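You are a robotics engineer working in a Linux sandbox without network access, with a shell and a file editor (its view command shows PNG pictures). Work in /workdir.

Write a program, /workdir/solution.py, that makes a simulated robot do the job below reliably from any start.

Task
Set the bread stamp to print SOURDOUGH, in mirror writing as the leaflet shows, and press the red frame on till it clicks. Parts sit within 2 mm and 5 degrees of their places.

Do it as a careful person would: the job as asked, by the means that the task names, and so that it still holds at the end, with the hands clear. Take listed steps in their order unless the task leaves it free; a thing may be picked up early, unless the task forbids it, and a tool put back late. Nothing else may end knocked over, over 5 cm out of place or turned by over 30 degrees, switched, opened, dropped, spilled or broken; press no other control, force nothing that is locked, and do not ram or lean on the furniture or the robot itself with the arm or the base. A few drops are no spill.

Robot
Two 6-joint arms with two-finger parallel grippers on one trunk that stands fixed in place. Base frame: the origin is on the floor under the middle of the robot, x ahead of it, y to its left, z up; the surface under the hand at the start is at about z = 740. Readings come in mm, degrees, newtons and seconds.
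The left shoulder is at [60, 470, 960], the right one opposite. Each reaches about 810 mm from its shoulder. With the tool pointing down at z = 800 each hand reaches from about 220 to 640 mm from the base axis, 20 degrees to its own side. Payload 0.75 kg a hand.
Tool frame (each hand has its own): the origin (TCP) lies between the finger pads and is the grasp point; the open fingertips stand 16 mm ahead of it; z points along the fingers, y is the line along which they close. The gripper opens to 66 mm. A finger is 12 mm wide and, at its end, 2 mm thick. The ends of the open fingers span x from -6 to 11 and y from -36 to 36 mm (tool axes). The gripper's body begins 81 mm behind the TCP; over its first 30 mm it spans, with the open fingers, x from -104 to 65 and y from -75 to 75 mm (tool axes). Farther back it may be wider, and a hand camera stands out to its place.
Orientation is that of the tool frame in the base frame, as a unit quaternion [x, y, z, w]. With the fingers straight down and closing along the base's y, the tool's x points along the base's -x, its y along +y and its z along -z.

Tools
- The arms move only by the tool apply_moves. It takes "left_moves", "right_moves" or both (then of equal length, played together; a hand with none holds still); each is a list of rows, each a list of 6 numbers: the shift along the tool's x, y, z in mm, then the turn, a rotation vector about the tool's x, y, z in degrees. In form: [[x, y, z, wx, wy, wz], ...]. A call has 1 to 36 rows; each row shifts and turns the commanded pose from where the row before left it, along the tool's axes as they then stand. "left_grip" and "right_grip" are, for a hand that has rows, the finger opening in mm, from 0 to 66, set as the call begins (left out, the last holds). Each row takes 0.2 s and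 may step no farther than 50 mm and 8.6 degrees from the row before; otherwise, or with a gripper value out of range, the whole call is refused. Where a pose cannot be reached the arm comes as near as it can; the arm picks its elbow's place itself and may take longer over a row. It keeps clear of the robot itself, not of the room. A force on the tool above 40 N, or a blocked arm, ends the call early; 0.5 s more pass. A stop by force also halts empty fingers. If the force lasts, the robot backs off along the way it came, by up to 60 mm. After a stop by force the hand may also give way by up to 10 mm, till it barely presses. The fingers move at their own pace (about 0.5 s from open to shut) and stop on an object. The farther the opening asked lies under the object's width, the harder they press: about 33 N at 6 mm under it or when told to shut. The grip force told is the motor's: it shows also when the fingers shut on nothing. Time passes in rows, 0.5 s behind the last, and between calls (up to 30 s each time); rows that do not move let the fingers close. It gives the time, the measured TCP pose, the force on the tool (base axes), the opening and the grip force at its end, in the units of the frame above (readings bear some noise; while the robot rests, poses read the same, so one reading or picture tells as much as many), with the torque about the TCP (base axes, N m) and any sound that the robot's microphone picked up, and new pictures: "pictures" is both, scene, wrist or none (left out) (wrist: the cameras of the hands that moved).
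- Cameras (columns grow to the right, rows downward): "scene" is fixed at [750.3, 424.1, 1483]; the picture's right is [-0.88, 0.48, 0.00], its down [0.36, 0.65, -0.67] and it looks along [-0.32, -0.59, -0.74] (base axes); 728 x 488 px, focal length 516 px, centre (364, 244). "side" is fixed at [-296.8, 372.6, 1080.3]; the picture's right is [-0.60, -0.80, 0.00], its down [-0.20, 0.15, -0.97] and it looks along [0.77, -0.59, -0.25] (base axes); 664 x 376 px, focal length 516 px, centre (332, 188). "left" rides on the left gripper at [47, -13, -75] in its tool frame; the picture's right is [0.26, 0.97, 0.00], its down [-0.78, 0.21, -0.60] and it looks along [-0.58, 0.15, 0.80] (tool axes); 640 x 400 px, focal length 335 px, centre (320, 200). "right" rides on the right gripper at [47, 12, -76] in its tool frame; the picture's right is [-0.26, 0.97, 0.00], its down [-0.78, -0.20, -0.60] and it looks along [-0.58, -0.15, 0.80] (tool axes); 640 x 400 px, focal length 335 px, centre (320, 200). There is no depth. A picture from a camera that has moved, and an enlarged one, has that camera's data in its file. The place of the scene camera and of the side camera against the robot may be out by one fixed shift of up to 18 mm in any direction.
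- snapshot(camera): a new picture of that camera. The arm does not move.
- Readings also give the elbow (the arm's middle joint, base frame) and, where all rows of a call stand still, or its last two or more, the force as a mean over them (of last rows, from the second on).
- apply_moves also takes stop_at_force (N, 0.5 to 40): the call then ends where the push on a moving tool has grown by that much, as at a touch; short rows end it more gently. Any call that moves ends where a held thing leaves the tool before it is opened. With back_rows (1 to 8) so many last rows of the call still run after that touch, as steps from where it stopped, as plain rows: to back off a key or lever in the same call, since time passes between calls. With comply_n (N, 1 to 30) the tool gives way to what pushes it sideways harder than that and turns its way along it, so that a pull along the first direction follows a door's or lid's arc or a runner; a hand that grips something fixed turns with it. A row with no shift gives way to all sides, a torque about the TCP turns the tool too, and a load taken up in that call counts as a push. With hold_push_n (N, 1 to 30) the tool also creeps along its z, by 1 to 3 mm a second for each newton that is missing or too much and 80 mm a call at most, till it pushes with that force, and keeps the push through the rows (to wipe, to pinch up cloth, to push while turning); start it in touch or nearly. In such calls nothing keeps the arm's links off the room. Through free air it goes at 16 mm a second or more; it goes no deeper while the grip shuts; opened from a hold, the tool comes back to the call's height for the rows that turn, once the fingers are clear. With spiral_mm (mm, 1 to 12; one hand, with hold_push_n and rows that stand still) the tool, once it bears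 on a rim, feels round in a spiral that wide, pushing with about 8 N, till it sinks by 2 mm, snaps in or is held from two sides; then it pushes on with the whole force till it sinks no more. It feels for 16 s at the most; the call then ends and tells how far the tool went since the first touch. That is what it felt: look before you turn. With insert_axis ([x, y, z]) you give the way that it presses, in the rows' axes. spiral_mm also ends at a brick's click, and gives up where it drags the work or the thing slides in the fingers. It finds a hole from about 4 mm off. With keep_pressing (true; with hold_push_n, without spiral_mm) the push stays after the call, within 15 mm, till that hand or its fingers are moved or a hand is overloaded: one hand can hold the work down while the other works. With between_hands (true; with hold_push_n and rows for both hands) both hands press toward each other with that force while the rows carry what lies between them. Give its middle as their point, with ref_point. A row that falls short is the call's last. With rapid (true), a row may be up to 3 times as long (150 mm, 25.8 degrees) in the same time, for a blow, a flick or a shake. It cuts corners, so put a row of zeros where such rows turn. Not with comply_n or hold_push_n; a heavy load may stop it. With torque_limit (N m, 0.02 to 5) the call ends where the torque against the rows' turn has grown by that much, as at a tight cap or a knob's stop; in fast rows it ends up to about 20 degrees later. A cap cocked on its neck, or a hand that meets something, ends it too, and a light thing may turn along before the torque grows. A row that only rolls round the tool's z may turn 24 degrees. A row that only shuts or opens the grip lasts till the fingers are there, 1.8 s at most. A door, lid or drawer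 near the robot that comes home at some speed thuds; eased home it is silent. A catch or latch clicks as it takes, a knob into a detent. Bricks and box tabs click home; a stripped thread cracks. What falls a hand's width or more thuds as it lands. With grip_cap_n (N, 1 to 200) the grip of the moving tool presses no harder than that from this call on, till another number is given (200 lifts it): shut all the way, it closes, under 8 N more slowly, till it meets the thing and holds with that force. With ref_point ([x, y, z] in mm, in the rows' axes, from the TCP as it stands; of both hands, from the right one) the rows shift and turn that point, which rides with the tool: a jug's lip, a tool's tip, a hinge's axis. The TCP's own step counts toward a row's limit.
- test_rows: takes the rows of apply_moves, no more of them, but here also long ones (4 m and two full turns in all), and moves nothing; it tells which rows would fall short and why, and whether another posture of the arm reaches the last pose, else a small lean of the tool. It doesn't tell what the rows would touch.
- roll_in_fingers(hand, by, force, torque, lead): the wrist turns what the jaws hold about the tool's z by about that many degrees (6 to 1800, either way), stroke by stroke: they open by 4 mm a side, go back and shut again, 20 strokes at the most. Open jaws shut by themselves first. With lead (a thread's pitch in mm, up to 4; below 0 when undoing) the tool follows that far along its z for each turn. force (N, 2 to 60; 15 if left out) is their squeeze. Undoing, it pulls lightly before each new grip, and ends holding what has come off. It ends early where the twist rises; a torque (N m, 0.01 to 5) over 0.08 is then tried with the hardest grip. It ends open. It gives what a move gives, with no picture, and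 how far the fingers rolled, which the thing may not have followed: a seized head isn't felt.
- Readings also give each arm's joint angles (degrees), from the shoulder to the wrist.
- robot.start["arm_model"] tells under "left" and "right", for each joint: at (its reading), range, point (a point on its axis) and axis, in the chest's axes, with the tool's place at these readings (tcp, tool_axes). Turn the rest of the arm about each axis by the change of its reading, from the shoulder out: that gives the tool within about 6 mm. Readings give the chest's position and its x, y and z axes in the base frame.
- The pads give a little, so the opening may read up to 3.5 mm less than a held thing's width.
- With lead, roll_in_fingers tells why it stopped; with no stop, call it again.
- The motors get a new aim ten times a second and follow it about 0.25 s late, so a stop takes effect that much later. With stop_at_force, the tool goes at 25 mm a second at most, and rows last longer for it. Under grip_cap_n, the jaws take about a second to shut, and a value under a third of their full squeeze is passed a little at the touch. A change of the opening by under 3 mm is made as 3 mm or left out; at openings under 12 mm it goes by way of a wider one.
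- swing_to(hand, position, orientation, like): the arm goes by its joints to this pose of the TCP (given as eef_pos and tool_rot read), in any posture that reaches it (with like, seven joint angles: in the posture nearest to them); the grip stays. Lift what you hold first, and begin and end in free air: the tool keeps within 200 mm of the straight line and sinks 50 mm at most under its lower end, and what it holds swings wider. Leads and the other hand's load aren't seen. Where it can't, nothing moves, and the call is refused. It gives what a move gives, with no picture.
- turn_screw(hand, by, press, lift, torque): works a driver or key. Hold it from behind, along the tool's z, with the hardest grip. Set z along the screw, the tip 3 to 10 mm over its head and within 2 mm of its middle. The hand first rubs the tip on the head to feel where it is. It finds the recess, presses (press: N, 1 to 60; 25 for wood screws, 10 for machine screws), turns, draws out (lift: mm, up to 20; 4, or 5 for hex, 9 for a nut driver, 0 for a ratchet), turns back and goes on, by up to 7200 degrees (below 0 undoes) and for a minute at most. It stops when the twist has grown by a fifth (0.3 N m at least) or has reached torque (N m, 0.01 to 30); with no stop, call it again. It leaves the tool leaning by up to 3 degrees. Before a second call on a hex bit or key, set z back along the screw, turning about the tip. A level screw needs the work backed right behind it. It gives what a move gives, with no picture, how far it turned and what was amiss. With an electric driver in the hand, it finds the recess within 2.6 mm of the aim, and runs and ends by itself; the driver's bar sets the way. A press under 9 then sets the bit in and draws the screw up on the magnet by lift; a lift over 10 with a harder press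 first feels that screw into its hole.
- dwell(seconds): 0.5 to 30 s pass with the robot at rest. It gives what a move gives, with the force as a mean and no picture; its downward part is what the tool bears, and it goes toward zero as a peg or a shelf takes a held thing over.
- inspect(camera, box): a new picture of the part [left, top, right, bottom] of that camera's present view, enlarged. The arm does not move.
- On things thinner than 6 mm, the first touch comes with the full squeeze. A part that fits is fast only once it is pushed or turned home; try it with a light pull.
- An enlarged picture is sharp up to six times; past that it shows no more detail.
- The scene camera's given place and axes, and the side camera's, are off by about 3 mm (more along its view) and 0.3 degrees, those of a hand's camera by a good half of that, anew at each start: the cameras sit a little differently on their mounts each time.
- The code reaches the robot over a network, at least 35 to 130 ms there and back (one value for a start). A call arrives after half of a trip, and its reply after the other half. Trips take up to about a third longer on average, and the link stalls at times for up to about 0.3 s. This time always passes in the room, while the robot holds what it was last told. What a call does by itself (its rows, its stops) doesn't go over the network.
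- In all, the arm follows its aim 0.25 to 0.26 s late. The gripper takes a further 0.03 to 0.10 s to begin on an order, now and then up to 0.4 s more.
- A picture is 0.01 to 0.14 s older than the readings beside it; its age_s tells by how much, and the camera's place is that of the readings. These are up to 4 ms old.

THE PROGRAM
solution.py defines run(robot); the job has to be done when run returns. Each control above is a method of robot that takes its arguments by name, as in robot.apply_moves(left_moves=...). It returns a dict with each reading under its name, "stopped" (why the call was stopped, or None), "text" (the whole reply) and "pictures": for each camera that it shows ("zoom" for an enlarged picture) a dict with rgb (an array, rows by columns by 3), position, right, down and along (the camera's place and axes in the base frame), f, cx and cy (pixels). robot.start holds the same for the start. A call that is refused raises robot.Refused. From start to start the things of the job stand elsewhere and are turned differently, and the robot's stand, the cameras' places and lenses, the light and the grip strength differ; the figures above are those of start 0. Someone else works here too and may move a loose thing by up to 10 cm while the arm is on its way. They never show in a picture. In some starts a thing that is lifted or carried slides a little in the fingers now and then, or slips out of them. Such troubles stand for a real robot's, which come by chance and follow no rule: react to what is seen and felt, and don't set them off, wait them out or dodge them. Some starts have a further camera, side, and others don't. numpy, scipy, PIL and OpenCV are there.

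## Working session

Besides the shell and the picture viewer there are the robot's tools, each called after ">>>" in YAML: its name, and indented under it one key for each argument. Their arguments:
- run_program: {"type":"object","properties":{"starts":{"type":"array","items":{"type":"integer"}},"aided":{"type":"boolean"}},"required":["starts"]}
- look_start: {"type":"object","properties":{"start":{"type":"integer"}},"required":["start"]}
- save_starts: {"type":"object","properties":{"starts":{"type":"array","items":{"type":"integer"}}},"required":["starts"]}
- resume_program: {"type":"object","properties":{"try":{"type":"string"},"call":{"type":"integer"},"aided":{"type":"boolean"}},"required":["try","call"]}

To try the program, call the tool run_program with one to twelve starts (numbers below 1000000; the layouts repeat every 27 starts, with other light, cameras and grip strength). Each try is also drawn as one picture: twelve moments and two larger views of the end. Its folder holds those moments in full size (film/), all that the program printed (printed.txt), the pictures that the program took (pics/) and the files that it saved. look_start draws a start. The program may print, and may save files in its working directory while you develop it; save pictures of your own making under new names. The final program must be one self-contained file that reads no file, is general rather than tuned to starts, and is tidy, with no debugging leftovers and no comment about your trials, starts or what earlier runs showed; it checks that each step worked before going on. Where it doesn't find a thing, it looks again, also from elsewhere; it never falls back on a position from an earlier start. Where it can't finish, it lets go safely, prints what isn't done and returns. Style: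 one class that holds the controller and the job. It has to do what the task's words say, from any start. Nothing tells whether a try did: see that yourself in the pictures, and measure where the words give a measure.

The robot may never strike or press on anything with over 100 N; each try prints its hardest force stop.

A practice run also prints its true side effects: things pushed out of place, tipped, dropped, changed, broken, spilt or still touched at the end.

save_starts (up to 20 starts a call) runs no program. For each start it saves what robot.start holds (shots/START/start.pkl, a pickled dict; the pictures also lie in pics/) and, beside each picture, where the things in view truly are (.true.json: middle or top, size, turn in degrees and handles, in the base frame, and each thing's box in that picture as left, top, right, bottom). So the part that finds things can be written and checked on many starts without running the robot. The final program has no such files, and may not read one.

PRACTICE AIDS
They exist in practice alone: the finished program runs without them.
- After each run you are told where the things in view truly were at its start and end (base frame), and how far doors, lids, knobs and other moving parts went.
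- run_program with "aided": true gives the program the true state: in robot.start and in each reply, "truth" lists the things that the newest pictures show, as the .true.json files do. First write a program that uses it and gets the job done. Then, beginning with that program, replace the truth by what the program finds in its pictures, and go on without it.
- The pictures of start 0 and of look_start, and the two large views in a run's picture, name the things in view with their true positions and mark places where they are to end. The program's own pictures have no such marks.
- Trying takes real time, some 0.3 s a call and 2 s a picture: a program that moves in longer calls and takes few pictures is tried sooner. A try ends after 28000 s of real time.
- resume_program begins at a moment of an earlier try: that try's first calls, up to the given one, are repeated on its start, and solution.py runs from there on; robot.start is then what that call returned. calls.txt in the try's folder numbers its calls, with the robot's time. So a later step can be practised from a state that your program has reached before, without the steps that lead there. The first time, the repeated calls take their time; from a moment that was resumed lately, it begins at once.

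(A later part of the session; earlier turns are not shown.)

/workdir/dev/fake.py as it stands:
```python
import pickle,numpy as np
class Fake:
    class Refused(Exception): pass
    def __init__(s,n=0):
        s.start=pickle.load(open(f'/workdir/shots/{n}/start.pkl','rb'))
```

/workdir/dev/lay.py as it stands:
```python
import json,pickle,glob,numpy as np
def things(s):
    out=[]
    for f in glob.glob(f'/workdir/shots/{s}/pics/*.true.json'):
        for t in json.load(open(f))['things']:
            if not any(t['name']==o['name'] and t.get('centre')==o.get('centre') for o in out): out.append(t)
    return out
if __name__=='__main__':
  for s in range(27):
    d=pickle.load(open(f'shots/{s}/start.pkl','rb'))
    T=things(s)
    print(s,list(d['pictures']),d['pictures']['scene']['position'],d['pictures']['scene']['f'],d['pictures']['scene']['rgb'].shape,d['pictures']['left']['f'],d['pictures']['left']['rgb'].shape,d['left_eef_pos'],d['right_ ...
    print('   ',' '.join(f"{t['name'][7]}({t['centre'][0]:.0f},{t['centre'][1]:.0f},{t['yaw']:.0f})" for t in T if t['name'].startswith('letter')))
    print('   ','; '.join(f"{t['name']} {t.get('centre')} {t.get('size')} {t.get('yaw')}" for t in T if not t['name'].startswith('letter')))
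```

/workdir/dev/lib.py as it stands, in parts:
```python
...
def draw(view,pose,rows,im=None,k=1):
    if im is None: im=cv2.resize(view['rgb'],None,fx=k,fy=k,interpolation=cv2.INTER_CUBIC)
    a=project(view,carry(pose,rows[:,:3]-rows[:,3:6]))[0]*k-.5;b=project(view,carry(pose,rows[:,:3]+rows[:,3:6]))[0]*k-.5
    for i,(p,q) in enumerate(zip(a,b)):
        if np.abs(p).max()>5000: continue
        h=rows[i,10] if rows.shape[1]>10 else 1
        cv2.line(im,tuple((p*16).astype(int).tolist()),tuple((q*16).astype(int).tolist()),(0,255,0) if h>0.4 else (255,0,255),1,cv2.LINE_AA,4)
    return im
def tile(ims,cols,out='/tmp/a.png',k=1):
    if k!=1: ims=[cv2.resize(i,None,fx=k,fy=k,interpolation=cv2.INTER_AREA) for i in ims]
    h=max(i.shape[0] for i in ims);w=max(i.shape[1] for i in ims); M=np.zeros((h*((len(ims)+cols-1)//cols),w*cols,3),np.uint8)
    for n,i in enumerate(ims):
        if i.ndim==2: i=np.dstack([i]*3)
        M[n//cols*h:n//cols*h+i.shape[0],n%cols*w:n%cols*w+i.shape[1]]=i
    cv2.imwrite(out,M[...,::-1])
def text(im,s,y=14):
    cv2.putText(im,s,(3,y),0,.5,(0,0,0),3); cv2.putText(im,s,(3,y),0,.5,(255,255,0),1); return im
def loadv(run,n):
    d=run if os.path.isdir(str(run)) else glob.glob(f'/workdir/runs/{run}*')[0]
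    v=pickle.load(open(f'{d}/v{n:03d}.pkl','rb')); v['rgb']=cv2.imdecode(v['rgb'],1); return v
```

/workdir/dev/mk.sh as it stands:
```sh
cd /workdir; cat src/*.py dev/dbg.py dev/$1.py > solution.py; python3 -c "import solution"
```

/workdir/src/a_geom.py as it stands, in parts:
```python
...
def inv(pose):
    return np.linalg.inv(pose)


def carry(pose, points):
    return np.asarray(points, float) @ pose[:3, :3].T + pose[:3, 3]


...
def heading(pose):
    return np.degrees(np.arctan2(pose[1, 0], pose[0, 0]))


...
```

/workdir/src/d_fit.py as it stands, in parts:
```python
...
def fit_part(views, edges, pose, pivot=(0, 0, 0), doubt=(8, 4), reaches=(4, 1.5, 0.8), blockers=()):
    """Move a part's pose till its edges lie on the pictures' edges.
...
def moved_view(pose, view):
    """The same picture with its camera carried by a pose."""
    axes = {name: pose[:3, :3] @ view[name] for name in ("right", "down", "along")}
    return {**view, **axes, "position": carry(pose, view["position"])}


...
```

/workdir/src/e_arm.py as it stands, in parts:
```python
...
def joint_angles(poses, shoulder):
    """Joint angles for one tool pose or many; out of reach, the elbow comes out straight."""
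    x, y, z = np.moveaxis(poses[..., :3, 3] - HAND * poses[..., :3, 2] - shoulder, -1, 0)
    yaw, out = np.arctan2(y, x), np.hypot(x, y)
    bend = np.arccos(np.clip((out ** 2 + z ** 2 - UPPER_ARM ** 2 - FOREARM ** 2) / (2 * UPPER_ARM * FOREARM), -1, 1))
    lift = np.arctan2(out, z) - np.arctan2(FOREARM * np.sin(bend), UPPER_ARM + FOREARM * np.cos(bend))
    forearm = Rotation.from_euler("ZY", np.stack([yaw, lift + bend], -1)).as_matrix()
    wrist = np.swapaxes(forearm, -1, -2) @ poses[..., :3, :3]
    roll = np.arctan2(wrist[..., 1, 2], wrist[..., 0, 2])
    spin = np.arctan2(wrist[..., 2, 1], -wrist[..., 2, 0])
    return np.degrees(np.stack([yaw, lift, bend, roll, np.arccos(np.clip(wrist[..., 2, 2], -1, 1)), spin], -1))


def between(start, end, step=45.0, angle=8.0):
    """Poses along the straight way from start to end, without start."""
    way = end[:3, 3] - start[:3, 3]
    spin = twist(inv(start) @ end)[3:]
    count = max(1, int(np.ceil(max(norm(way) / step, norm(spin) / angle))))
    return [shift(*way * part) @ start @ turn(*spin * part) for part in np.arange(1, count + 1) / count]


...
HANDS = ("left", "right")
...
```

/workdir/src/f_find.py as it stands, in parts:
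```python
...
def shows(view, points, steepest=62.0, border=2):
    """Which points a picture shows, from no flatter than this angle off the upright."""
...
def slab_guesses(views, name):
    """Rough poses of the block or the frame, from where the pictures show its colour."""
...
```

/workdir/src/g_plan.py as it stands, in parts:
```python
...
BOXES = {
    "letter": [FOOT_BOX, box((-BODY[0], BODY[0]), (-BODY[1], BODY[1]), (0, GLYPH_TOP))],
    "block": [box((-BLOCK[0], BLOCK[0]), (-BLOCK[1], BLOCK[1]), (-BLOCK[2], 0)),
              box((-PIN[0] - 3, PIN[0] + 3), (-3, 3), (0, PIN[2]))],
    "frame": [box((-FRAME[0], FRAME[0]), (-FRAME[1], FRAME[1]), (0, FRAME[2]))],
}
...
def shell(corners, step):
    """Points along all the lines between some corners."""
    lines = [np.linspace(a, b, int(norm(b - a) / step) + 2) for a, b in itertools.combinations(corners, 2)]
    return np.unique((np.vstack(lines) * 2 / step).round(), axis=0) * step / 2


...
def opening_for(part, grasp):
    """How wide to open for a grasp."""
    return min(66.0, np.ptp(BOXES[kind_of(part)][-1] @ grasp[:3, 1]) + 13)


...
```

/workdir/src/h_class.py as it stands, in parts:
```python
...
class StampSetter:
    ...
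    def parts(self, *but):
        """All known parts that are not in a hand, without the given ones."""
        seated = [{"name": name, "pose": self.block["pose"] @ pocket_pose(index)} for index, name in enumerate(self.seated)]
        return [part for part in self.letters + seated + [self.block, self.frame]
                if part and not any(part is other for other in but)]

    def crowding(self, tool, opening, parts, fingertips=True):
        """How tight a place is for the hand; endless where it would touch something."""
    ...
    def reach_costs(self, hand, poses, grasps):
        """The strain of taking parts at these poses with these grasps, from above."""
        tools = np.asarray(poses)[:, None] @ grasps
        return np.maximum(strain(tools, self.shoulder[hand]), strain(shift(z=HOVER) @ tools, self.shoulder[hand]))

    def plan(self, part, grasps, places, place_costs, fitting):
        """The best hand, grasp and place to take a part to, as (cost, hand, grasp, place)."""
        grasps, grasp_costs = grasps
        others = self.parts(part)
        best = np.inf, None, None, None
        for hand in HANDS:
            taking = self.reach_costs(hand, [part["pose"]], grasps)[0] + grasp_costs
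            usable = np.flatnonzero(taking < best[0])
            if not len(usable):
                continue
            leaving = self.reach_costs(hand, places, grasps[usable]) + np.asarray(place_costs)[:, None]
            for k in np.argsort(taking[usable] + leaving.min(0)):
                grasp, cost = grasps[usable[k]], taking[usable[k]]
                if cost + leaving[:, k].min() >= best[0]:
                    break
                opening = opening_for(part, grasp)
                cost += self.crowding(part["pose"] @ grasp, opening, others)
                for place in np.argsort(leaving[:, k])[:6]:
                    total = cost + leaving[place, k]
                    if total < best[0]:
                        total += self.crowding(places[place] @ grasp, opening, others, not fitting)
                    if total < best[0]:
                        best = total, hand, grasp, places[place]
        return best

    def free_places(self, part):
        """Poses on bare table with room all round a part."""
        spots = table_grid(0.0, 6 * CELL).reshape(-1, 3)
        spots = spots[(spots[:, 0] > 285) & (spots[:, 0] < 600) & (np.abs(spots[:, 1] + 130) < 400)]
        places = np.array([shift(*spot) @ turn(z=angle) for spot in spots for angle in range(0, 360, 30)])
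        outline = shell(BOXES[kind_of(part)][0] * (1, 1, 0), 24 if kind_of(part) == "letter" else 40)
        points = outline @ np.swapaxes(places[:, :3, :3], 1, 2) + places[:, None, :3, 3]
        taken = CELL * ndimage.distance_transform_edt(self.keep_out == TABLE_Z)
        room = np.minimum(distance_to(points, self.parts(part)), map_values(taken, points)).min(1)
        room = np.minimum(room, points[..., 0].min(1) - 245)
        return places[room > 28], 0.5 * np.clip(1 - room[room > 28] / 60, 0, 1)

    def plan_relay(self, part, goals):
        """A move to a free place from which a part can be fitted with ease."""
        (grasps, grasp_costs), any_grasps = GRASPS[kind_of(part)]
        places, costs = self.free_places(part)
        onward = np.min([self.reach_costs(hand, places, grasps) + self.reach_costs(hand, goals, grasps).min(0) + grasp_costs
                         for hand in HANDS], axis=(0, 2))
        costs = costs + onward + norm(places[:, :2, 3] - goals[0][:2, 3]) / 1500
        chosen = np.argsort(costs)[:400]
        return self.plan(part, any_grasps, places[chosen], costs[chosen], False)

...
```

```bash
cd /workdir; python3 - <<'E'
p='/workdir/src/e_arm.py'; s=open(p).read()
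s=s.replace('''    forearm = Rotation.from_euler("ZY", np.stack([yaw, lift + bend], -1)).as_matrix()
    wrist = np.swapaxes(forearm, -1, -2) @ poses[..., :3, :3]
''','''    forearm = Rotation.from_euler("ZY", np.c_[np.ravel(yaw), np.ravel(lift + bend)]).inv().as_matrix()
    wrist = forearm.reshape(*yaw.shape, 3, 3) @ poses[..., :3, :3]
''')
open(p,'w').write(s)
E
sh dev/mk.sh e6; python3 dev/t5.py
```

```text
0 FAIL no way found to take the letter 1.1
1 Sr35> Sr0 Or0 Ur0 Rr5 Dr20 Or5 Ur10 Gr7> Gr15 Hl15 framer15@18 2.4
2 Sr49> Sr0 Or0 Ur0 Rr35> Rr0 Dr0 Or0 Ur5 Gr0 Hr10 framer20@-34 3.5
3 Sr0 Or20 Ur0 Rr0 Dr0 Or30 Ul0> Ur0 Gr0 Hr5 framer28@95> framer0@-0 9.6
4 Sr21> Sr0 Or5 Ur0 Rr0 Dr0 Or25 Ur5 Gr5 Hr0 framer25@35 7.3
5 FAIL no way found to take the letter 0.9
6 Sr49> Sr0 Or0 Ur10 Rr0 Dr0 Ol35> Or5 Ul0> Ur10 Gr15 Hl20 framer20@-34 9.0
7 Sr42> Sr10 Or15 Ur0 Rr0 Dr5 Or35> Or0 Ur15 Gr0 Hr5 framer30@-36 8.5
8 Sr5 Ol0 Ur15 Rl25 Dr7> Dl0 Ol35> Ol0 Ur7> Ul0 Gr7> Gl0 Hl15 framer20@-34 4.4
9 Sr0 Or5 Ur5 Rr0 Dr0 Ol0> Or0 Ul30 Gr10 Hr15 framer10@17 2.3
10 Sr0 Or0 Ur0 Rr0 Dr5 Or10 Ul7> Ur10 Gr7> Gr20 Hr25 framer20@34 3.5
11 Sr28> Sr0 Or5 Ur0 Rl0> Rr0 Dr5 Or35> Or0 Ur35> Ur0 Gr5 Hr0 framer0@-0 3.7
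12 FAIL no way found to take the letter 1.0
13 Sr5 Or0 Ur5 Rr15 Dr0 Ol35> Or0 Ur15 Gr5 Hl25 FAIL no way found to take the frame 7.0
14 Sr0 Or0 Ur0 Rl14> Rr5 Dr0 Ol21> Or5 Ur5 Gr0 Hr0 framer15@33 2.4
15 Sr21> Sr0 Or5 Ur0 Rr0 Dr0 Or20 Ur0 Gr5 Hr10 framer28@77> framer5@1 4.1
16 FAIL no way found to take the letter 0.6
17 Sr0 Or0 Ur0 Rl0> Rr0 Dr5 Or10 Ul30 Gr15 Hr20 framer15@-33 1.0
18 Sr0 Or0 Ur0 Rl28> Rr0 Dr0 Ol21> Or0 Ul0> Ur5 Gl0> Gr10 Hr20 framer0@-0 3.5
19 Sr0 Or0 Ur5 Rl7> Rr0 Dr5 Ol0> Or0 Ul28> Ur0 Gr0 Hr5 framer0@0 3.1
20 Sr0 Or0 Ur0 Rr10 Dr0 Ol0> Or0 Ur0 Gr5 Hr28> Hr5 framer5@-16 2.7
21 Sr5 Or0 Ur0 Rr5 Dr10 Ol0> Or15 Ul0> Ur20 Gr7> Gr25 Hr30 framer28@77> framer10@-2 6.5
22 Sl28> Sr5 Or0 Ur0 Rr0 Dl49> Dr5 Ol0> Or5 Ur5 Gr10 Hr10 framer10@-17 2.7
23 Sr35> Sr0 Or0 Ur0 Rl28> Rr0 Dr0 Or10 Ur5 Gr10 Hl14> Hr15 framer10@17 2.7
24 Sr0 Or0 Ur0 Rl0> Rr0 Dr15 Or20 Ur0 Gr0 Hr25 framer20@-34 1.3
25 Sr10 Or0 Ur10 Rr5 Dr0 Or20 Ul14> Ur0 Gr0 Hr0 framel30@-36 6.6
26 Sr0 Or5 Ur0 Rr30 Dr0 Ol7> Or0 Ur5 Gr0 Hr30 framer0@-0 1.8
```

```bash
cd /workdir; python3 - <<'E'
p='/workdir/src/e_arm.py'; s=open(p).read()
a=s.index("    forearm = Rotation.from_euler"); b=s.index("def between")
s=s[:a]+'''    level, slope = np.sin(lift + bend), np.cos(lift + bend)
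    forearm = np.stack([np.cos(yaw) * slope, np.sin(yaw) * slope, -level, -np.sin(yaw), np.cos(yaw), 0 * yaw,
                        np.cos(yaw) * level, np.sin(yaw) * level, slope], -1)
    wrist = forearm.reshape(*yaw.shape, 3, 3) @ poses[..., :3, :3]
    roll = np.arctan2(wrist[..., 1, 2], wrist[..., 0, 2])
    spin = np.arctan2(wrist[..., 2, 1], -wrist[..., 2, 0])
    return np.degrees(np.stack([yaw, lift, bend, roll, np.arccos(np.clip(wrist[..., 2, 2], -1, 1)), spin], -1))


'''+s[b:]
open(p,'w').write(s)
p='/workdir/src/h_class.py'; s=open(p).read()
a=s.index("    def plan(self"); b=s.index("    def free_places")
s=s[:a]+'''    def plan(self, part, grasps, places, place_costs, fitting):
        """The best hand, grasp and place to take a part to, as (cost, hand, grasp, place)."""
        grasps, grasp_costs = grasps
        others = self.parts(part)
        takings = [(cost, hand, grasp) for hand in HANDS
                   for cost, grasp in zip(self.reach_costs(hand, [part["pose"]], grasps)[0] + grasp_costs, grasps)]
        best = np.inf, None, None, None
        for cost, hand, grasp in sorted(takings, key=lambda taking: taking[0]):
            if cost + min(place_costs, default=np.inf) >= best[0]:
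                break
            opening = opening_for(part, grasp)
            costs = cost + self.reach_costs(hand, places, grasp[None])[:, 0] + place_costs
            if costs.min() < best[0]:
                costs += self.crowding(part["pose"] @ grasp, opening, others)
            for k in np.argsort(costs)[:12]:
                if costs[k] < best[0]:
                    costs[k] += self.crowding(places[k] @ grasp, opening, others, not fitting)
                if costs[k] < best[0]:
                    best = costs[k], hand, grasp, places[k]
        return best

'''+s[b:]
s=s.replace('''        chosen = np.argsort(costs)[:400]
        return self.plan(part, any_grasps, places[chosen], costs[chosen], False)''','''        good = costs < costs.min(initial=np.inf) + 1.0
        return self.plan(part, any_grasps, places[good], costs[good], False)''')
open(p,'w').write(s)
E
sh dev/mk.sh e6; python3 dev/t5.py
```

```text
0 Sl0> Sr10 Or0 Ur0 Rr0 Dl21> Dr5 Or0 Ur5 Gr5 Hl0> Hr15 framer25@35 4.8
1 Sl7> Sr0 Or0 Ur0 Rr5 Dr20 Or5 Ur10 Gr7> Gr15 Hl15 framer15@18 1.4
2 Sl0> Sr0 Or0 Ur0 Rl0> Rr0 Dr0 Or0 Ur5 Gr0 Hr10 framer20@-34 1.1
3 Sr0 Or20 Ur0 Rr0 Dr0 Or30 Ul0> Ur0 Gr0 Hr5 framer28@95> framer0@-0 3.9
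4 Sr21> Sr0 Or5 Ur0 Rr0 Dr0 Or25 Ur5 Gr5 Hr0 framer25@35 3.0
5 Sl42> Sr5 Or5 Ur5 Rl0> Rr5 Dr5 Ol28> Or5 Ur5 Gr0 Hr5 framer25@-35 5.7
6 Sl0> Sr5 Or0 Ur10 Rr0 Dr0 Ol35> Or5 Ul0> Ur10 Gr15 Hl20 framer20@-34 3.6
7 Sl42> Sr10 Or15 Ur0 Rr0 Dr5 Ol0> Or10 Ur15 Gr0 Hr5 framer30@-36 4.9
8 Sr5 Ol0 Ur15 Rl25 Dr7> Dl0 Ol35> Ol0 Ur7> Ul0 Gr7> Gl0 Hl15 framer20@-34 2.4
9 Sr0 Or5 Ur5 Rr0 Dr0 Ol0> Or0 Ul30 Gr10 Hr15 framer10@17 1.2
10 Sr0 Or0 Ur0 Rr0 Dr5 Or10 Ul7> Ur10 Gr7> Gr20 Hr25 framer20@34 1.3
11 Sl0> Sr5 Or5 Ur0 Rl0> Rr0 Dr5 Or35> Or0 Ur35> Ur0 Gr5 Hr0 framer0@-0 2.4
12 Sl0> Sr5 Or0 Ur0 Rl0> Rr0 Dl0> Dr0 Or15 Ur10 Gr15 Hr20 framer25@35 3.9
13 Sr5 Or0 Ur5 Rr15 Dr0 Ol21> Or0 Ur15 Gr5 Hl25 framel0@-0> framer10@17 2.7
14 Sr0 Or0 Ur0 Rl0> Rr5 Dr0 Ol21> Or5 Ur5 Gr0 Hr0 framer15@33 1.2
15 Sl14> Sr0 Or5 Ur0 Rr0 Dr0 Or20 Ur0 Gr5 Hr10 framer28@77> framer5@-1 3.4
16 Sl35> Sr0 Or25 Ur0 Rr0 Dr0 Ol0> Or10 Ur0 Gr5 Hl30 framer20@-34 3.0
17 Sr0 Or0 Ur0 Rl0> Rr0 Dr5 Or10 Ul30 Gr15 Hr20 framer15@-33 0.7
18 Sr0 Or0 Ur0 Rl0> Rr0 Dr0 Ol14> Or0 Ul0> Ur5 Gl0> Gr10 Hr20 framer0@-0 2.3
19 Sr0 Or0 Ur5 Rl7> Rr0 Dr5 Ol0> Or0 Ul28> Ur0 Gr0 Hr5 framer0@-0 1.7
20 Sr0 Or0 Ur0 Rr10 Dr0 Ol0> Or0 Ur0 Gr5 Hr28> Hr5 framer5@-16 1.1
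21 Sr5 Or0 Ur0 Rr5 Dr10 Ol0> Or15 Ul0> Ur20 Gr7> Gr25 Hr30 framer28@77> framer10@-2 5.2
22 Sl28> Sr5 Or0 Ur0 Rr0 Dr42> Dr0 Ol0> Or5 Ur5 Gr10 Hr10 framer10@-17 2.0
23 Sr35> Sr0 Or0 Ur0 Rl28> Rr0 Dr0 Or10 Ur5 Gr10 Hl14> Hr15 framer10@17 1.6
24 Sr0 Or0 Ur0 Rl0> Rr0 Dr15 Or20 Ur0 Gr0 Hr25 framer20@-34 0.7
25 Sr10 Or0 Ur10 Rr5 Dr0 Or20 Ul0> Ur10 Gr0 Hr0 framel30@-36 4.1
26 Sr0 Or5 Ur0 Rr30 Dr0 Ol7> Or0 Ur5 Gr0 Hr30 framer0@-0 1.2
```

>>> run_program:
  starts: [0,8]

```text
start 0: the program ran to its end; ended at 148 s after 109 calls; force stops 0; side effects: bs o1 is still touched; picture: runs/013_start0/film.png
truly, at the start (base frame, mm): bread stamp block middle [479.0, -119.0, 758.0], turned -93.0 degrees; letter s block middle [495.0, 133.0, 753.0], turned -174.0 degrees; letter o block middle [345.0, -208.0, 753.0], turned 108.0 degrees; letter u block middle [320.0, -19.0, 753.0], turned 71.0 degrees; letter r block middle [412.0, -144.0, 753.0], turned 164.0 degrees; letter d block middle [557.0, 60.0, 753.0], turned -113.0 degrees; letter o block middle [380.0, -54.0, 753.0], turned 1.0 degrees; letter u block middle [419.0, -296.0, 753.0], turned 148.0 degrees; letter g block middle [306.0, -257.0, 753.0], turned -142.0 degrees; letter h block middle [384.0, 194.0, 753.0], turned -45.0 degrees; stamp frame middle [599.0, -123.0, 745.0], turned -94.0 degrees; letter y block middle [327.0, -105.0, 753.0], turned -85.0 degrees; letter e block middle [482.0, -285.0, 753.0], turned -98.0 degrees; thermometer middle [362.0, 255.0, 748.0], turned -82.0 degrees; green mailer right inner wall middle [402.0, 353.0, 741.0], turned to 0.0 degrees (shut 90.0, open 0.0); salt box middle [537.0, 330.0, 748.0], turned -98.0 degrees
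truly, at the end (base frame, mm): bread stamp block middle [480.0, -119.0, 758.0], turned -93.0 degrees; letter s block middle [476.0, -202.0, 774.0], turned 87.0 degrees; letter o block middle [481.0, -196.0, 801.0], turned -93.0 degrees; letter u block middle [320.0, -19.0, 753.0], turned 71.0 degrees; letter r block middle [412.0, -144.0, 753.0], turned 164.0 degrees; letter d block middle [557.0, 60.0, 753.0], turned -113.0 degrees; letter o block middle [380.0, -54.0, 753.0], turned 1.0 degrees; letter u block middle [419.0, -296.0, 753.0], turned 148.0 degrees; letter g block middle [306.0, -257.0, 753.0], turned -142.0 degrees; letter h block middle [384.0, 194.0, 753.0], turned -45.0 degrees; stamp frame middle [599.0, -123.0, 745.0], turned -94.0 degrees; letter e block middle [482.0, -285.0, 753.0], turned -98.0 degrees; letter y block middle [327.0, -105.0, 753.0], turned -85.0 degrees; green mailer right outer wall middle [402.0, 417.0, 741.0], turned to -0.0 degrees (shut 90.0, open 0.0); green mailer right wall top middle [402.0, 385.0, 741.0], turned to 0.0 degrees (shut 90.0, open 0.0); green mailer right inner wall middle [402.0, 353.0, 741.0], turned to 0.0 degrees (shut 90.0, open 0.0)
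truly, parts that move: green mailer right inner wall turns from 90 (shut) to 0 (open) degrees: 0 at the start, 0 to 0 on the way, 0 at the end; green mailer right front ear turns from 90 (shut) to 0 (open) degrees: -0 at the start, -0 to -0 on the way, -0 at the end; green mailer right outer wall turns from 90 (shut) to 0 (open) degrees: -0 at the start, -0 to -0 on the way, -0 at the end; green mailer right wall top turns from 90 (shut) to 0 (open) degrees: 0 at the start, 0 to 0 on the way, 0 at the end; green mailer right back ear turns from 90 (shut) to 0 (open) degrees: 0 at the start, 0 to 0 on the way, 0 at the end
11.9 r n=7 err [ 0.08 -0.38  4.57] q [-0.01 -0.6   0.16 -0.07  0.28  0.02] F [-8.3, -6.0, 8.4]  
      v44 load moved [-1.38 -0.43  0.87 -0.46  1.72 -0.1 ]
      v44 off [-1.08 -0.17 -6.51 -0.31  1.8  -0.03]
   t=113.6 r n=4 err [0.28 0.91 5.1 ] q [-0.03 -0.64  0.08  0.28  0.18 -0.41] F [-4.7, -3.0, 11.4]  
      v45 load moved [ 0.92  0.13 -0.86  0.69 -0.78  0.27]
      v45 off [-0.43  0.5  -7.05  0.79 -0.3   0.48]
   t=114.6 r n=1 err [-0.1  0.3  0.2] q [ 0.03  0.   -0.05  0.02  0.06  0.18] F [1.3, 1.3, 0.4]  
   t=117.3 r n=5 err [-0.6 -0.8  0.3] q [-0.03 -0.13  0.19 -0.01  0.05  0.05] F [0.9, 0.0, -5.3]  
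TAKE right O [ 342. -217.] 109 grasp [-0.  0. 28.  0. -0.  0.] q [ 40.  38. 103.   5.  39. -73.] cpu 25.4
   t=124.5 r n=33 err [-1.14 -0.73 -0.08] q [ 0.07 -0.33  0.58 -0.06 -0.55  0.14] F [0.1, 1.5, 4.0]  
   t=128.7 r n=3 err [ 2.28  0.19 -0.45] q [-0.23  0.19 -0.23  0.08 -0.2  -0.77] F [-5.4, -5.6, 3.1]  
   t=130.5 r n=5 err [1.36 0.57 1.16] q [-0.05  0.02 -0.37 -0.08  0.38 -0.04] F [0.9, 0.9, 3.5]  
   t=132.8 r n=3 err [0.5 0.2 1.2] q [ 0.08 -0.17 -0.02 -0.28  0.02  0.27] F [0.7, 0.3, -6.0]  
   width 17.8
   t=140.1 r n=33 err [-3.95  0.31 -0.8 ] q [ 0.3  -0.12  0.39 -0.06  0.34 -0.03] F [-8.1, -5.6, -1.2]  
      v48 load moved [-0.56  0.62 -0.45 -1.06  0.23 -0.2 ]
      v48 pitch [-28, -13, 28, 28] 27 0.78
      v48 off [-19.71  -4.22  54.95  -2.24  -1.01  -0.3 ]
   t=141.7 r n=3 err [ 0.13 -0.89 -2.23] q [-0.17  0.23  0.05  0.21 -0.13  0.28] F [9.5, 7.0, -3.2]  
      v49 load moved [ 0.55  0.04  0.73  0.19 -0.23 -0.12]
      v49 off [ 0.49 -0.22 26.52  0.04 -0.21 -0.47]
   t=143.3 r n=4 err [ 1.35  1.23 12.72] q [ 0.05 -1.36 -0.24 -0.05  0.91  0.19] F [-10.1, -5.9, 19.6]  
      v50 load moved [ 0.14 -0.21  0.04 -0.44 -1.71  0.03]
      v50 off [-1.36  1.   19.03  0.26 -1.39  0.08]
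   t=144.8 r n=3 err [ 5.72  7.14 14.54] q [ 0.21 -1.28 -0.71  0.49 -0.25 -0.27] F [-0.9, 1.3, 25.7]  
      v51 load moved [ 1.76 -0.52  1.54 -1.72 -5.76 -0.18]
      v51 off [-6.71  4.88 18.84  0.01 -4.26  0.11]
   t=146.6 r n=4 err [ 5.04  5.21 16.31] q [ 0.32 -1.63 -0.49 -0.28  0.06  0.61] F [-0.1, 1.3, 20.2]  
      v52 load moved [ 1.13  0.26  0.19 -0.12 -1.98 -0.48]
      v52 off [-5.    4.75 19.44  1.37 -0.97 -0.39]
   t=148.1 r n=3 err [ 5.77  7.74 14.32] q [ 0.28 -0.93 -1.29  0.52  0.56 -0.03] F [-5.1, -0.6, 32.6]  
      v53 load moved [ 0.48 -0.66  2.49 -0.87 -4.83 -0.06]
MISHAP the block is not where it was
seated S t 148.1

start 8: the program crashed; ended at 109 s after 70 calls; force stops 0; side effects: none; picture: runs/013_start8/film.png
truly, at the start (base frame, mm): bread stamp block middle [428.0, 83.0, 758.0], turned 70.0 degrees; letter s block middle [292.0, 10.0, 753.0], turned 77.0 degrees; letter o block middle [583.0, 17.0, 753.0], turned -104.0 degrees; letter u block middle [549.0, -396.0, 753.0], turned -156.0 degrees; letter r block middle [584.0, 85.0, 753.0], turned -34.0 degrees; letter d block middle [406.0, -319.0, 753.0], turned -133.0 degrees; letter o block middle [306.0, 64.0, 753.0], turned -70.0 degrees; letter u block middle [369.0, -147.0, 753.0], turned 63.0 degrees; letter g block middle [415.0, -155.0, 753.0], turned -143.0 degrees; letter h block middle [353.0, -67.0, 753.0], turned -101.0 degrees; stamp frame middle [550.0, -191.0, 745.0], turned 86.0 degrees; letter y block middle [327.0, -105.0, 753.0], turned -85.0 degrees; thermometer middle [362.0, 255.0, 748.0], turned -82.0 degrees; letter e block middle [482.0, -285.0, 753.0], turned -98.0 degrees; green mailer right inner wall middle [401.0, 354.0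, 741.0], turned to 0.0 degrees (shut 90.0, open 0.0); green mailer right wall top middle [401.0, 385.0, 741.0], turned to 0.0 degrees (shut 90.0, open 0.0)
truly, at the end (base frame, mm): bread stamp block middle [428.0, 83.0, 758.0], turned 70.0 degrees; letter s block middle [292.0, 10.0, 753.0], turned 77.0 degrees; letter o block middle [583.0, 17.0, 753.0], turned -104.0 degrees; letter u block middle [549.0, -396.0, 753.0], turned -156.0 degrees; letter r block middle [584.0, 85.0, 753.0], turned -34.0 degrees; letter d block middle [406.0, -319.0, 753.0], turned -133.0 degrees; letter o block middle [306.0, 64.0, 753.0], turned -70.0 degrees; letter u block middle [369.0, -147.0, 753.0], turned 63.0 degrees; letter g block middle [415.0, -155.0, 753.0], turned -143.0 degrees; letter h block middle [353.0, -67.0, 753.0], turned -101.0 degrees; stamp frame middle [550.0, -191.0, 745.0], turned 86.0 degrees; thermometer middle [362.0, 255.0, 748.0], turned -82.0 degrees; green mailer right inner wall middle [401.0, 354.0, 741.0], turned to 0.0 degrees (shut 90.0, open 0.0); letter y block middle [327.0, -105.0, 753.0], turned -85.0 degrees; letter e block middle [482.0, -285.0, 753.0], turned -98.0 degrees; green mailer right front ear middle [320.0, 427.0, 741.0], turned to -0.0 degrees (shut 90.0, open 0.0)
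truly, parts that move: green mailer right inner wall turns from 90 (shut) to 0 (open) degrees: 0 at the start, 0 to 0 on the way, 0 at the end; green mailer right wall top turns from 90 (shut) to 0 (open) degrees: 0 at the start, 0 to 0 on the way, 0 at the end; green mailer right front ear turns from 90 (shut) to 0 (open) degrees: -0 at the start, -0 to -0 on the way, -0 at the end; green mailer right outer wall turns from 90 (shut) to 0 (open) degrees: -0 at the start, -0 to -0 on the way, -0 at the end; green mailer front wall turns from 90 (shut) to 0 (open) degrees: 0 at the start, 0 to 0 on the way, 0 at the end; green mailer right lid wing turns from 90 (shut) to 0 (open) degrees: 0 at the start, 0 to 0 on the way, 0 at the end; green mailer right back ear turns from 90 (shut) to 0 (open) degrees: 0 at the start, 0 to 0 on the way, 0 at the end
 err [1.5  1.3  5.33] q [ 0.25 -0.47 -0.59 -0.07  0.06 -0.39] F [3.6, 0.0, 2.9]  
   t=34.0 l n=15 err [ 0.3 -0.2 -1.5] q [ 0.05  0.22 -0.1  -0.1  -0.    0.01] F [-2.7, 3.2, -0.8]  
   t=40.1 l n=15 err [ 0.5  -0.5   1.83] q [-0.21 -0.34 -0.05  0.16 -0.21  0.47] F [5.3, -0.7, 1.5]  
   t=42.4 r n=7 err [-0.6  -1.6  -2.77] q [-0.12  0.13  0.43 -0.1  -0.16  0.57] F [-11.2, -4.9, -3.5]  
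   t=48.2 r n=15 err [-0.3   1.5  -0.13] q [ 0.28 -0.02  0.03 -0.21  0.03 -0.37] F [-7.7, 1.1, -1.4]  
   t=52.6 r n=11 err [ 2.9  -0.1   2.78] q [-0.29 -0.02 -0.56  0.19 -0.15  0.28] F [2.9, 0.6, 0.8]  
   t=59.5 l n=31 err [ 0.5   4.7  -4.77] q [ 0.43  0.48 -0.17 -0.14  0.82 -0.21] F [-10.0, 6.0, -2.8]  
   t=63.3 l n=7 err [ 0.6  -1.6  -1.22] q [-0.14  0.16  0.07 -0.03 -0.41  0.09] F [7.0, -3.8, -0.3]  
   t=71.6 l n=31 err [-1.6   0.6   2.01] q [-0.07 -0.9   0.4   0.21 -0.28  0.41] F [0.2, -1.0, -0.4]  
   t=73.6 r n=7 err [-1.5  -2.6  -2.42] q [-0.05 -0.05  0.65 -0.28 -0.08 -0.29] F [-6.1, -4.8, -3.6]  
   t=78.3 r n=12 err [-0.9   0.8  -2.67] q [ 0.    0.6  -0.5   0.2   0.73  0.16] F [-11.3, -0.8, -3.0]  
   t=83.8 r n=16 err [ 2.5   1.8  -4.39] q [-0.05  0.73 -0.46  0.16 -0.38  0.36] F [12.8, 8.1, 2.7]  
   t=91.9 r n=26 err [-0.8   0.5   3.89] q [ 0.29 -0.9   0.06 -0.19 -0.18 -0.21] F [2.3, -0.6, 1.9]  
   t=97.8 l n=26 err [-0.5   4.3  -4.89] q [ 0.43 -0.04  0.9  -0.16 -0.34 -0.59] F [-9.0, 5.7, -2.3]  
   t=101.2 l n=6 err [ 1.1  -2.3   0.11] q [-0.15  0.49 -0.88 -0.1   0.45  0.65] F [-1.4, 0.4, 0.2]  
   t=106.9 l n=15 err [0.7  0.6  1.61] q [ 0.15 -0.27  0.06 -0.03 -0.11 -0.25] F [2.8, -3.8, 1.2]  
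t 106.9 [('D', array([ 408., -325.]), -137), ('E', array([ 485., -301.]), -100), ('U', array([ 559., -394.]), -161), ('H', array([369., -52.]), 74), ('Y', array([340., -88.]), -90), ('G', array([ 421., -144.]), -147), ('R', array([594.,  92.]), -31), ('O', array([597.,  22.]), -101), ('O', array([311.,  68.]), 114), ('S', array([301.,  14.]), 81)]
Traceback (most recent call last):
  File "solution.py", line 1275, in run
    try: s.next_letter()
         ~~~~~~~~~~~~~^^
  File "solution.py", line 1239, in next_letter
    goal = self.block["pose"] @ pocket_pose(len(self.seated))
           ~~~~~~~~~~^^^^^^^^
TypeError: 'NoneType' object is not subscriptable
```

```bash
cd /workdir; grep -v "^   t=" runs/013_start0/printed.txt | cut -c1-220 | grep . | head -120
```

```text
t 52.3 [('H', array([386., 197.]), 133), ('D', array([554.,  57.]), -116), ('S', array([496., 131.]), 4), ('U', array([ 409., -296.]), 150), ('G', array([ 297., -256.]), -141), ('U', array([313., -31.]), 72), ('E', array
TAKE left S [496. 131.] 4 grasp [-0.  0. 28.  0. -0.  0.] q [-38.  65.  48.   1.  67. -43.] cpu 22.6
   width 17.8
      v32 load moved [ 0.12  2.46 -0.2   0.3  -0.45 -0.23]
TAKE right S [372.  32.] 60 grasp [ -2.   0.  29.   0. -10.   0.] q [57. 66. 48.  3. 56. -4.] cpu 23.4
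   width 17.8
      v35 load moved [-0.29  0.51 -0.13 -0.78  0.3  -0.48]
      v35 pitch [2, 6, 15, 15] 26 0.83
      v35 off [ 2.76  1.84 60.56 -0.62  0.12 -0.31]
      v36 off [ 0.01 -0.29 28.81  0.35 -0.22  0.3 ]
      v37 off [-1.05 -1.34  7.57  0.17  0.02  0.36]
      v38 off [ 0.13 -0.15  2.89 -0.04  0.1  -0.02]
      v39 off [ 0.44  0.71 -1.33  0.47 -0.49 -0.05]
      v40 load moved [ 0.32  0.89  1.29  0.05 -0.02 -0.02]
      v40 off [ 1.01  0.51  5.89  0.09  0.   -0.3 ]
      v41 load moved [ 0.03 -0.83 -1.52 -0.19 -0.04  0.13]
      v41 off [-0.28  1.85  4.07  0.33  0.48 -0.  ]
      v42 off [ 1.61 -0.97  1.72 -0.11 -0.25 -0.04]
      v43 load moved [-0.36  0.73  0.04  0.13  0.13  0.05]
      v43 off [-0.56 -0.85  3.36 -0.21  0.12 -0.21]
      v44 load moved [-1.38 -0.43  0.87 -0.46  1.72 -0.1 ]
      v44 off [-1.08 -0.17 -6.51 -0.31  1.8  -0.03]
      v45 load moved [ 0.92  0.13 -0.86  0.69 -0.78  0.27]
      v45 off [-0.43  0.5  -7.05  0.79 -0.3   0.48]
TAKE right O [ 342. -217.] 109 grasp [-0.  0. 28.  0. -0.  0.] q [ 40.  38. 103.   5.  39. -73.] cpu 25.4
   width 17.8
      v48 load moved [-0.56  0.62 -0.45 -1.06  0.23 -0.2 ]
      v48 pitch [-28, -13, 28, 28] 27 0.78
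      v48 off [-19.71  -4.22  54.95  -2.24  -1.01  -0.3 ]
      v49 load moved [ 0.55  0.04  0.73  0.19 -0.23 -0.12]
      v49 off [ 0.49 -0.22 26.52  0.04 -0.21 -0.47]
      v50 load moved [ 0.14 -0.21  0.04 -0.44 -1.71  0.03]
      v50 off [-1.36  1.   19.03  0.26 -1.39  0.08]
      v51 load moved [ 1.76 -0.52  1.54 -1.72 -5.76 -0.18]
      v51 off [-6.71  4.88 18.84  0.01 -4.26  0.11]
      v52 load moved [ 1.13  0.26  0.19 -0.12 -1.98 -0.48]
      v52 off [-5.    4.75 19.44  1.37 -0.97 -0.39]
      v53 load moved [ 0.48 -0.66  2.49 -0.87 -4.83 -0.06]
MISHAP the block is not where it was
seated S t 148.1
```

```bash
cd /workdir; python3 - <<'E'
exec(open('/workdir/dev/lib.py').read())
ims=[]
for n in range(30,54):
    v=loadv('013_start0',n); c=moved_view(inv(v['tool']),v); print(n,v['hand'],c['position'],c['along']*100,c['right']*100,round(v['f']))
    if n in (32,35,36,38,39,44,45,48,49): ims.append(text(v['rgb'],str(n)))
tile(ims,3,k=.8)
V=pickle.load(open('runs/013_start8/ov.pkl','rb'))[0]
G=slab_guesses(V,'block'); print([(g[:2,3],heading(g)) for g in G])
out=[]
for g in G:
  c=[shows(v,carry(g,shell(BOXES['block'][0]*(1,1,0),10))).mean() for v in V]; print(np.array(c))
  for k in np.argsort(c)[::-1][:4]:
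    v=V[k]; gg=slab_guesses([v],'block'); print([(g[:2,3],heading(g)) for g in gg])
    P,sc,rows=fit_part([v],block_edges,(gg+[g])[0],doubt=(10,3),reaches=(9,3,1.5)); print(sc,P[:3,3],heading(P)); out.append(draw(v,P,rows))
tile(out,2,'/tmp/b.png')
E
```

```text
30 left [ 48.37 -13.05 -76.33] [-57.75  15.19  80.22] [25.38 96.73 -0.05] 666
31 left [ 48.14 -12.72 -76.77] [-57.87  15.14  80.14] [25.33 96.74  0.03] 843
32 left [ 48.42 -11.71 -76.27] [-57.79  15.07  80.21] [25.37 96.73  0.11] 647
33 right [ 47.3   12.   -75.98] [-57.81 -15.44  80.12] [-25.89  96.59  -0.07] 705
34 right [ 47.16  12.   -76.14] [-57.7  -15.06  80.26] [-25.44  96.71  -0.14] 800
35 right [ 46.9   12.46 -76.6 ] [-57.54 -15.17  80.36] [-25.78  96.63  -0.22] 335
36 right [ 47.04  12.73 -76.62] [-57.53 -15.18  80.37] [-25.8   96.61  -0.22] 587
37 right [ 46.76  12.56 -76.63] [-57.49 -15.25  80.38] [-25.81  96.62  -0.12] 588
38 right [ 46.85  13.25 -76.8 ] [-57.35 -15.42  80.45] [-25.87  96.6    0.07] 585
39 right [ 47.26  12.68 -76.62] [-57.62 -15.32  80.28] [-25.71  96.64   0.01] 587
40 right [ 46.55  13.39 -77.9 ] [-57.45 -15.21  80.43] [-25.83  96.61  -0.18] 587
41 right [ 46.98  12.71 -76.42] [-57.58 -15.26  80.32] [-25.72  96.63  -0.08] 578
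42 right [ 46.75  12.56 -76.55] [-57.69 -15.51  80.2 ] [-25.86  96.6    0.08] 587
43 right [ 46.8  13.  -76.7] [-57.48 -15.29  80.4 ] [-25.77  96.62  -0.05] 582
44 right [ 46.91  12.65 -76.88] [-57.57 -15.28  80.32] [-25.7   96.64  -0.04] 585
45 right [ 46.82  12.59 -76.43] [-57.56 -15.34  80.31] [-25.92  96.58  -0.13] 582
46 right [ 46.98  12.6  -76.41] [-57.66 -15.6   80.2 ] [-25.94  96.58   0.14] 692
47 right [ 47.2   12.2  -76.89] [-57.62 -15.58  80.23] [-25.92  96.58   0.15] 843
48 right [ 47.38  12.86 -76.38] [-57.54 -15.33  80.34] [-25.73  96.63   0.01] 335
49 right [ 46.88  12.74 -76.75] [-57.64 -15.31  80.27] [-25.78  96.61  -0.09] 604
50 right [ 47.35  12.73 -76.77] [-57.54 -15.29  80.35] [-25.88  96.59  -0.16] 596
51 right [ 47.39  12.82 -76.76] [-57.49 -15.37  80.37] [-25.92  96.58  -0.08] 650
52 right [ 46.92  12.93 -76.55] [-57.53 -15.18  80.37] [-25.64  96.65  -0.09] 646
53 right [ 47.37  12.69 -76.4 ] [-57.48 -15.26  80.4 ] [-25.81  96.61  -0.11] 658
[(array([434.,  86.]), np.float64(-108.0))]
[0.03 0.   0.33 1.   0.   0.   0.91 0.02 0.   0.   0.22 0.92 0.63 0.  ]
[(array([430.,  90.]), np.float64(-108.0))]
0.6985702556646827 [428.94  88.25 769.97] -107.44334619116638
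[(array([438.,  90.]), np.float64(-108.0))]
0.7678132846921801 [434.19  83.01 768.45] -106.99893144738803
[(array([434.,  82.]), np.float64(-108.0))]
0.7586557022336802 [430.78  79.32 768.51] -107.21798827544511
[(array([442.,  94.]), np.float64(-108.0))]
0.6974142201476623 [437.99  80.97 768.86] -106.90511373538936
```

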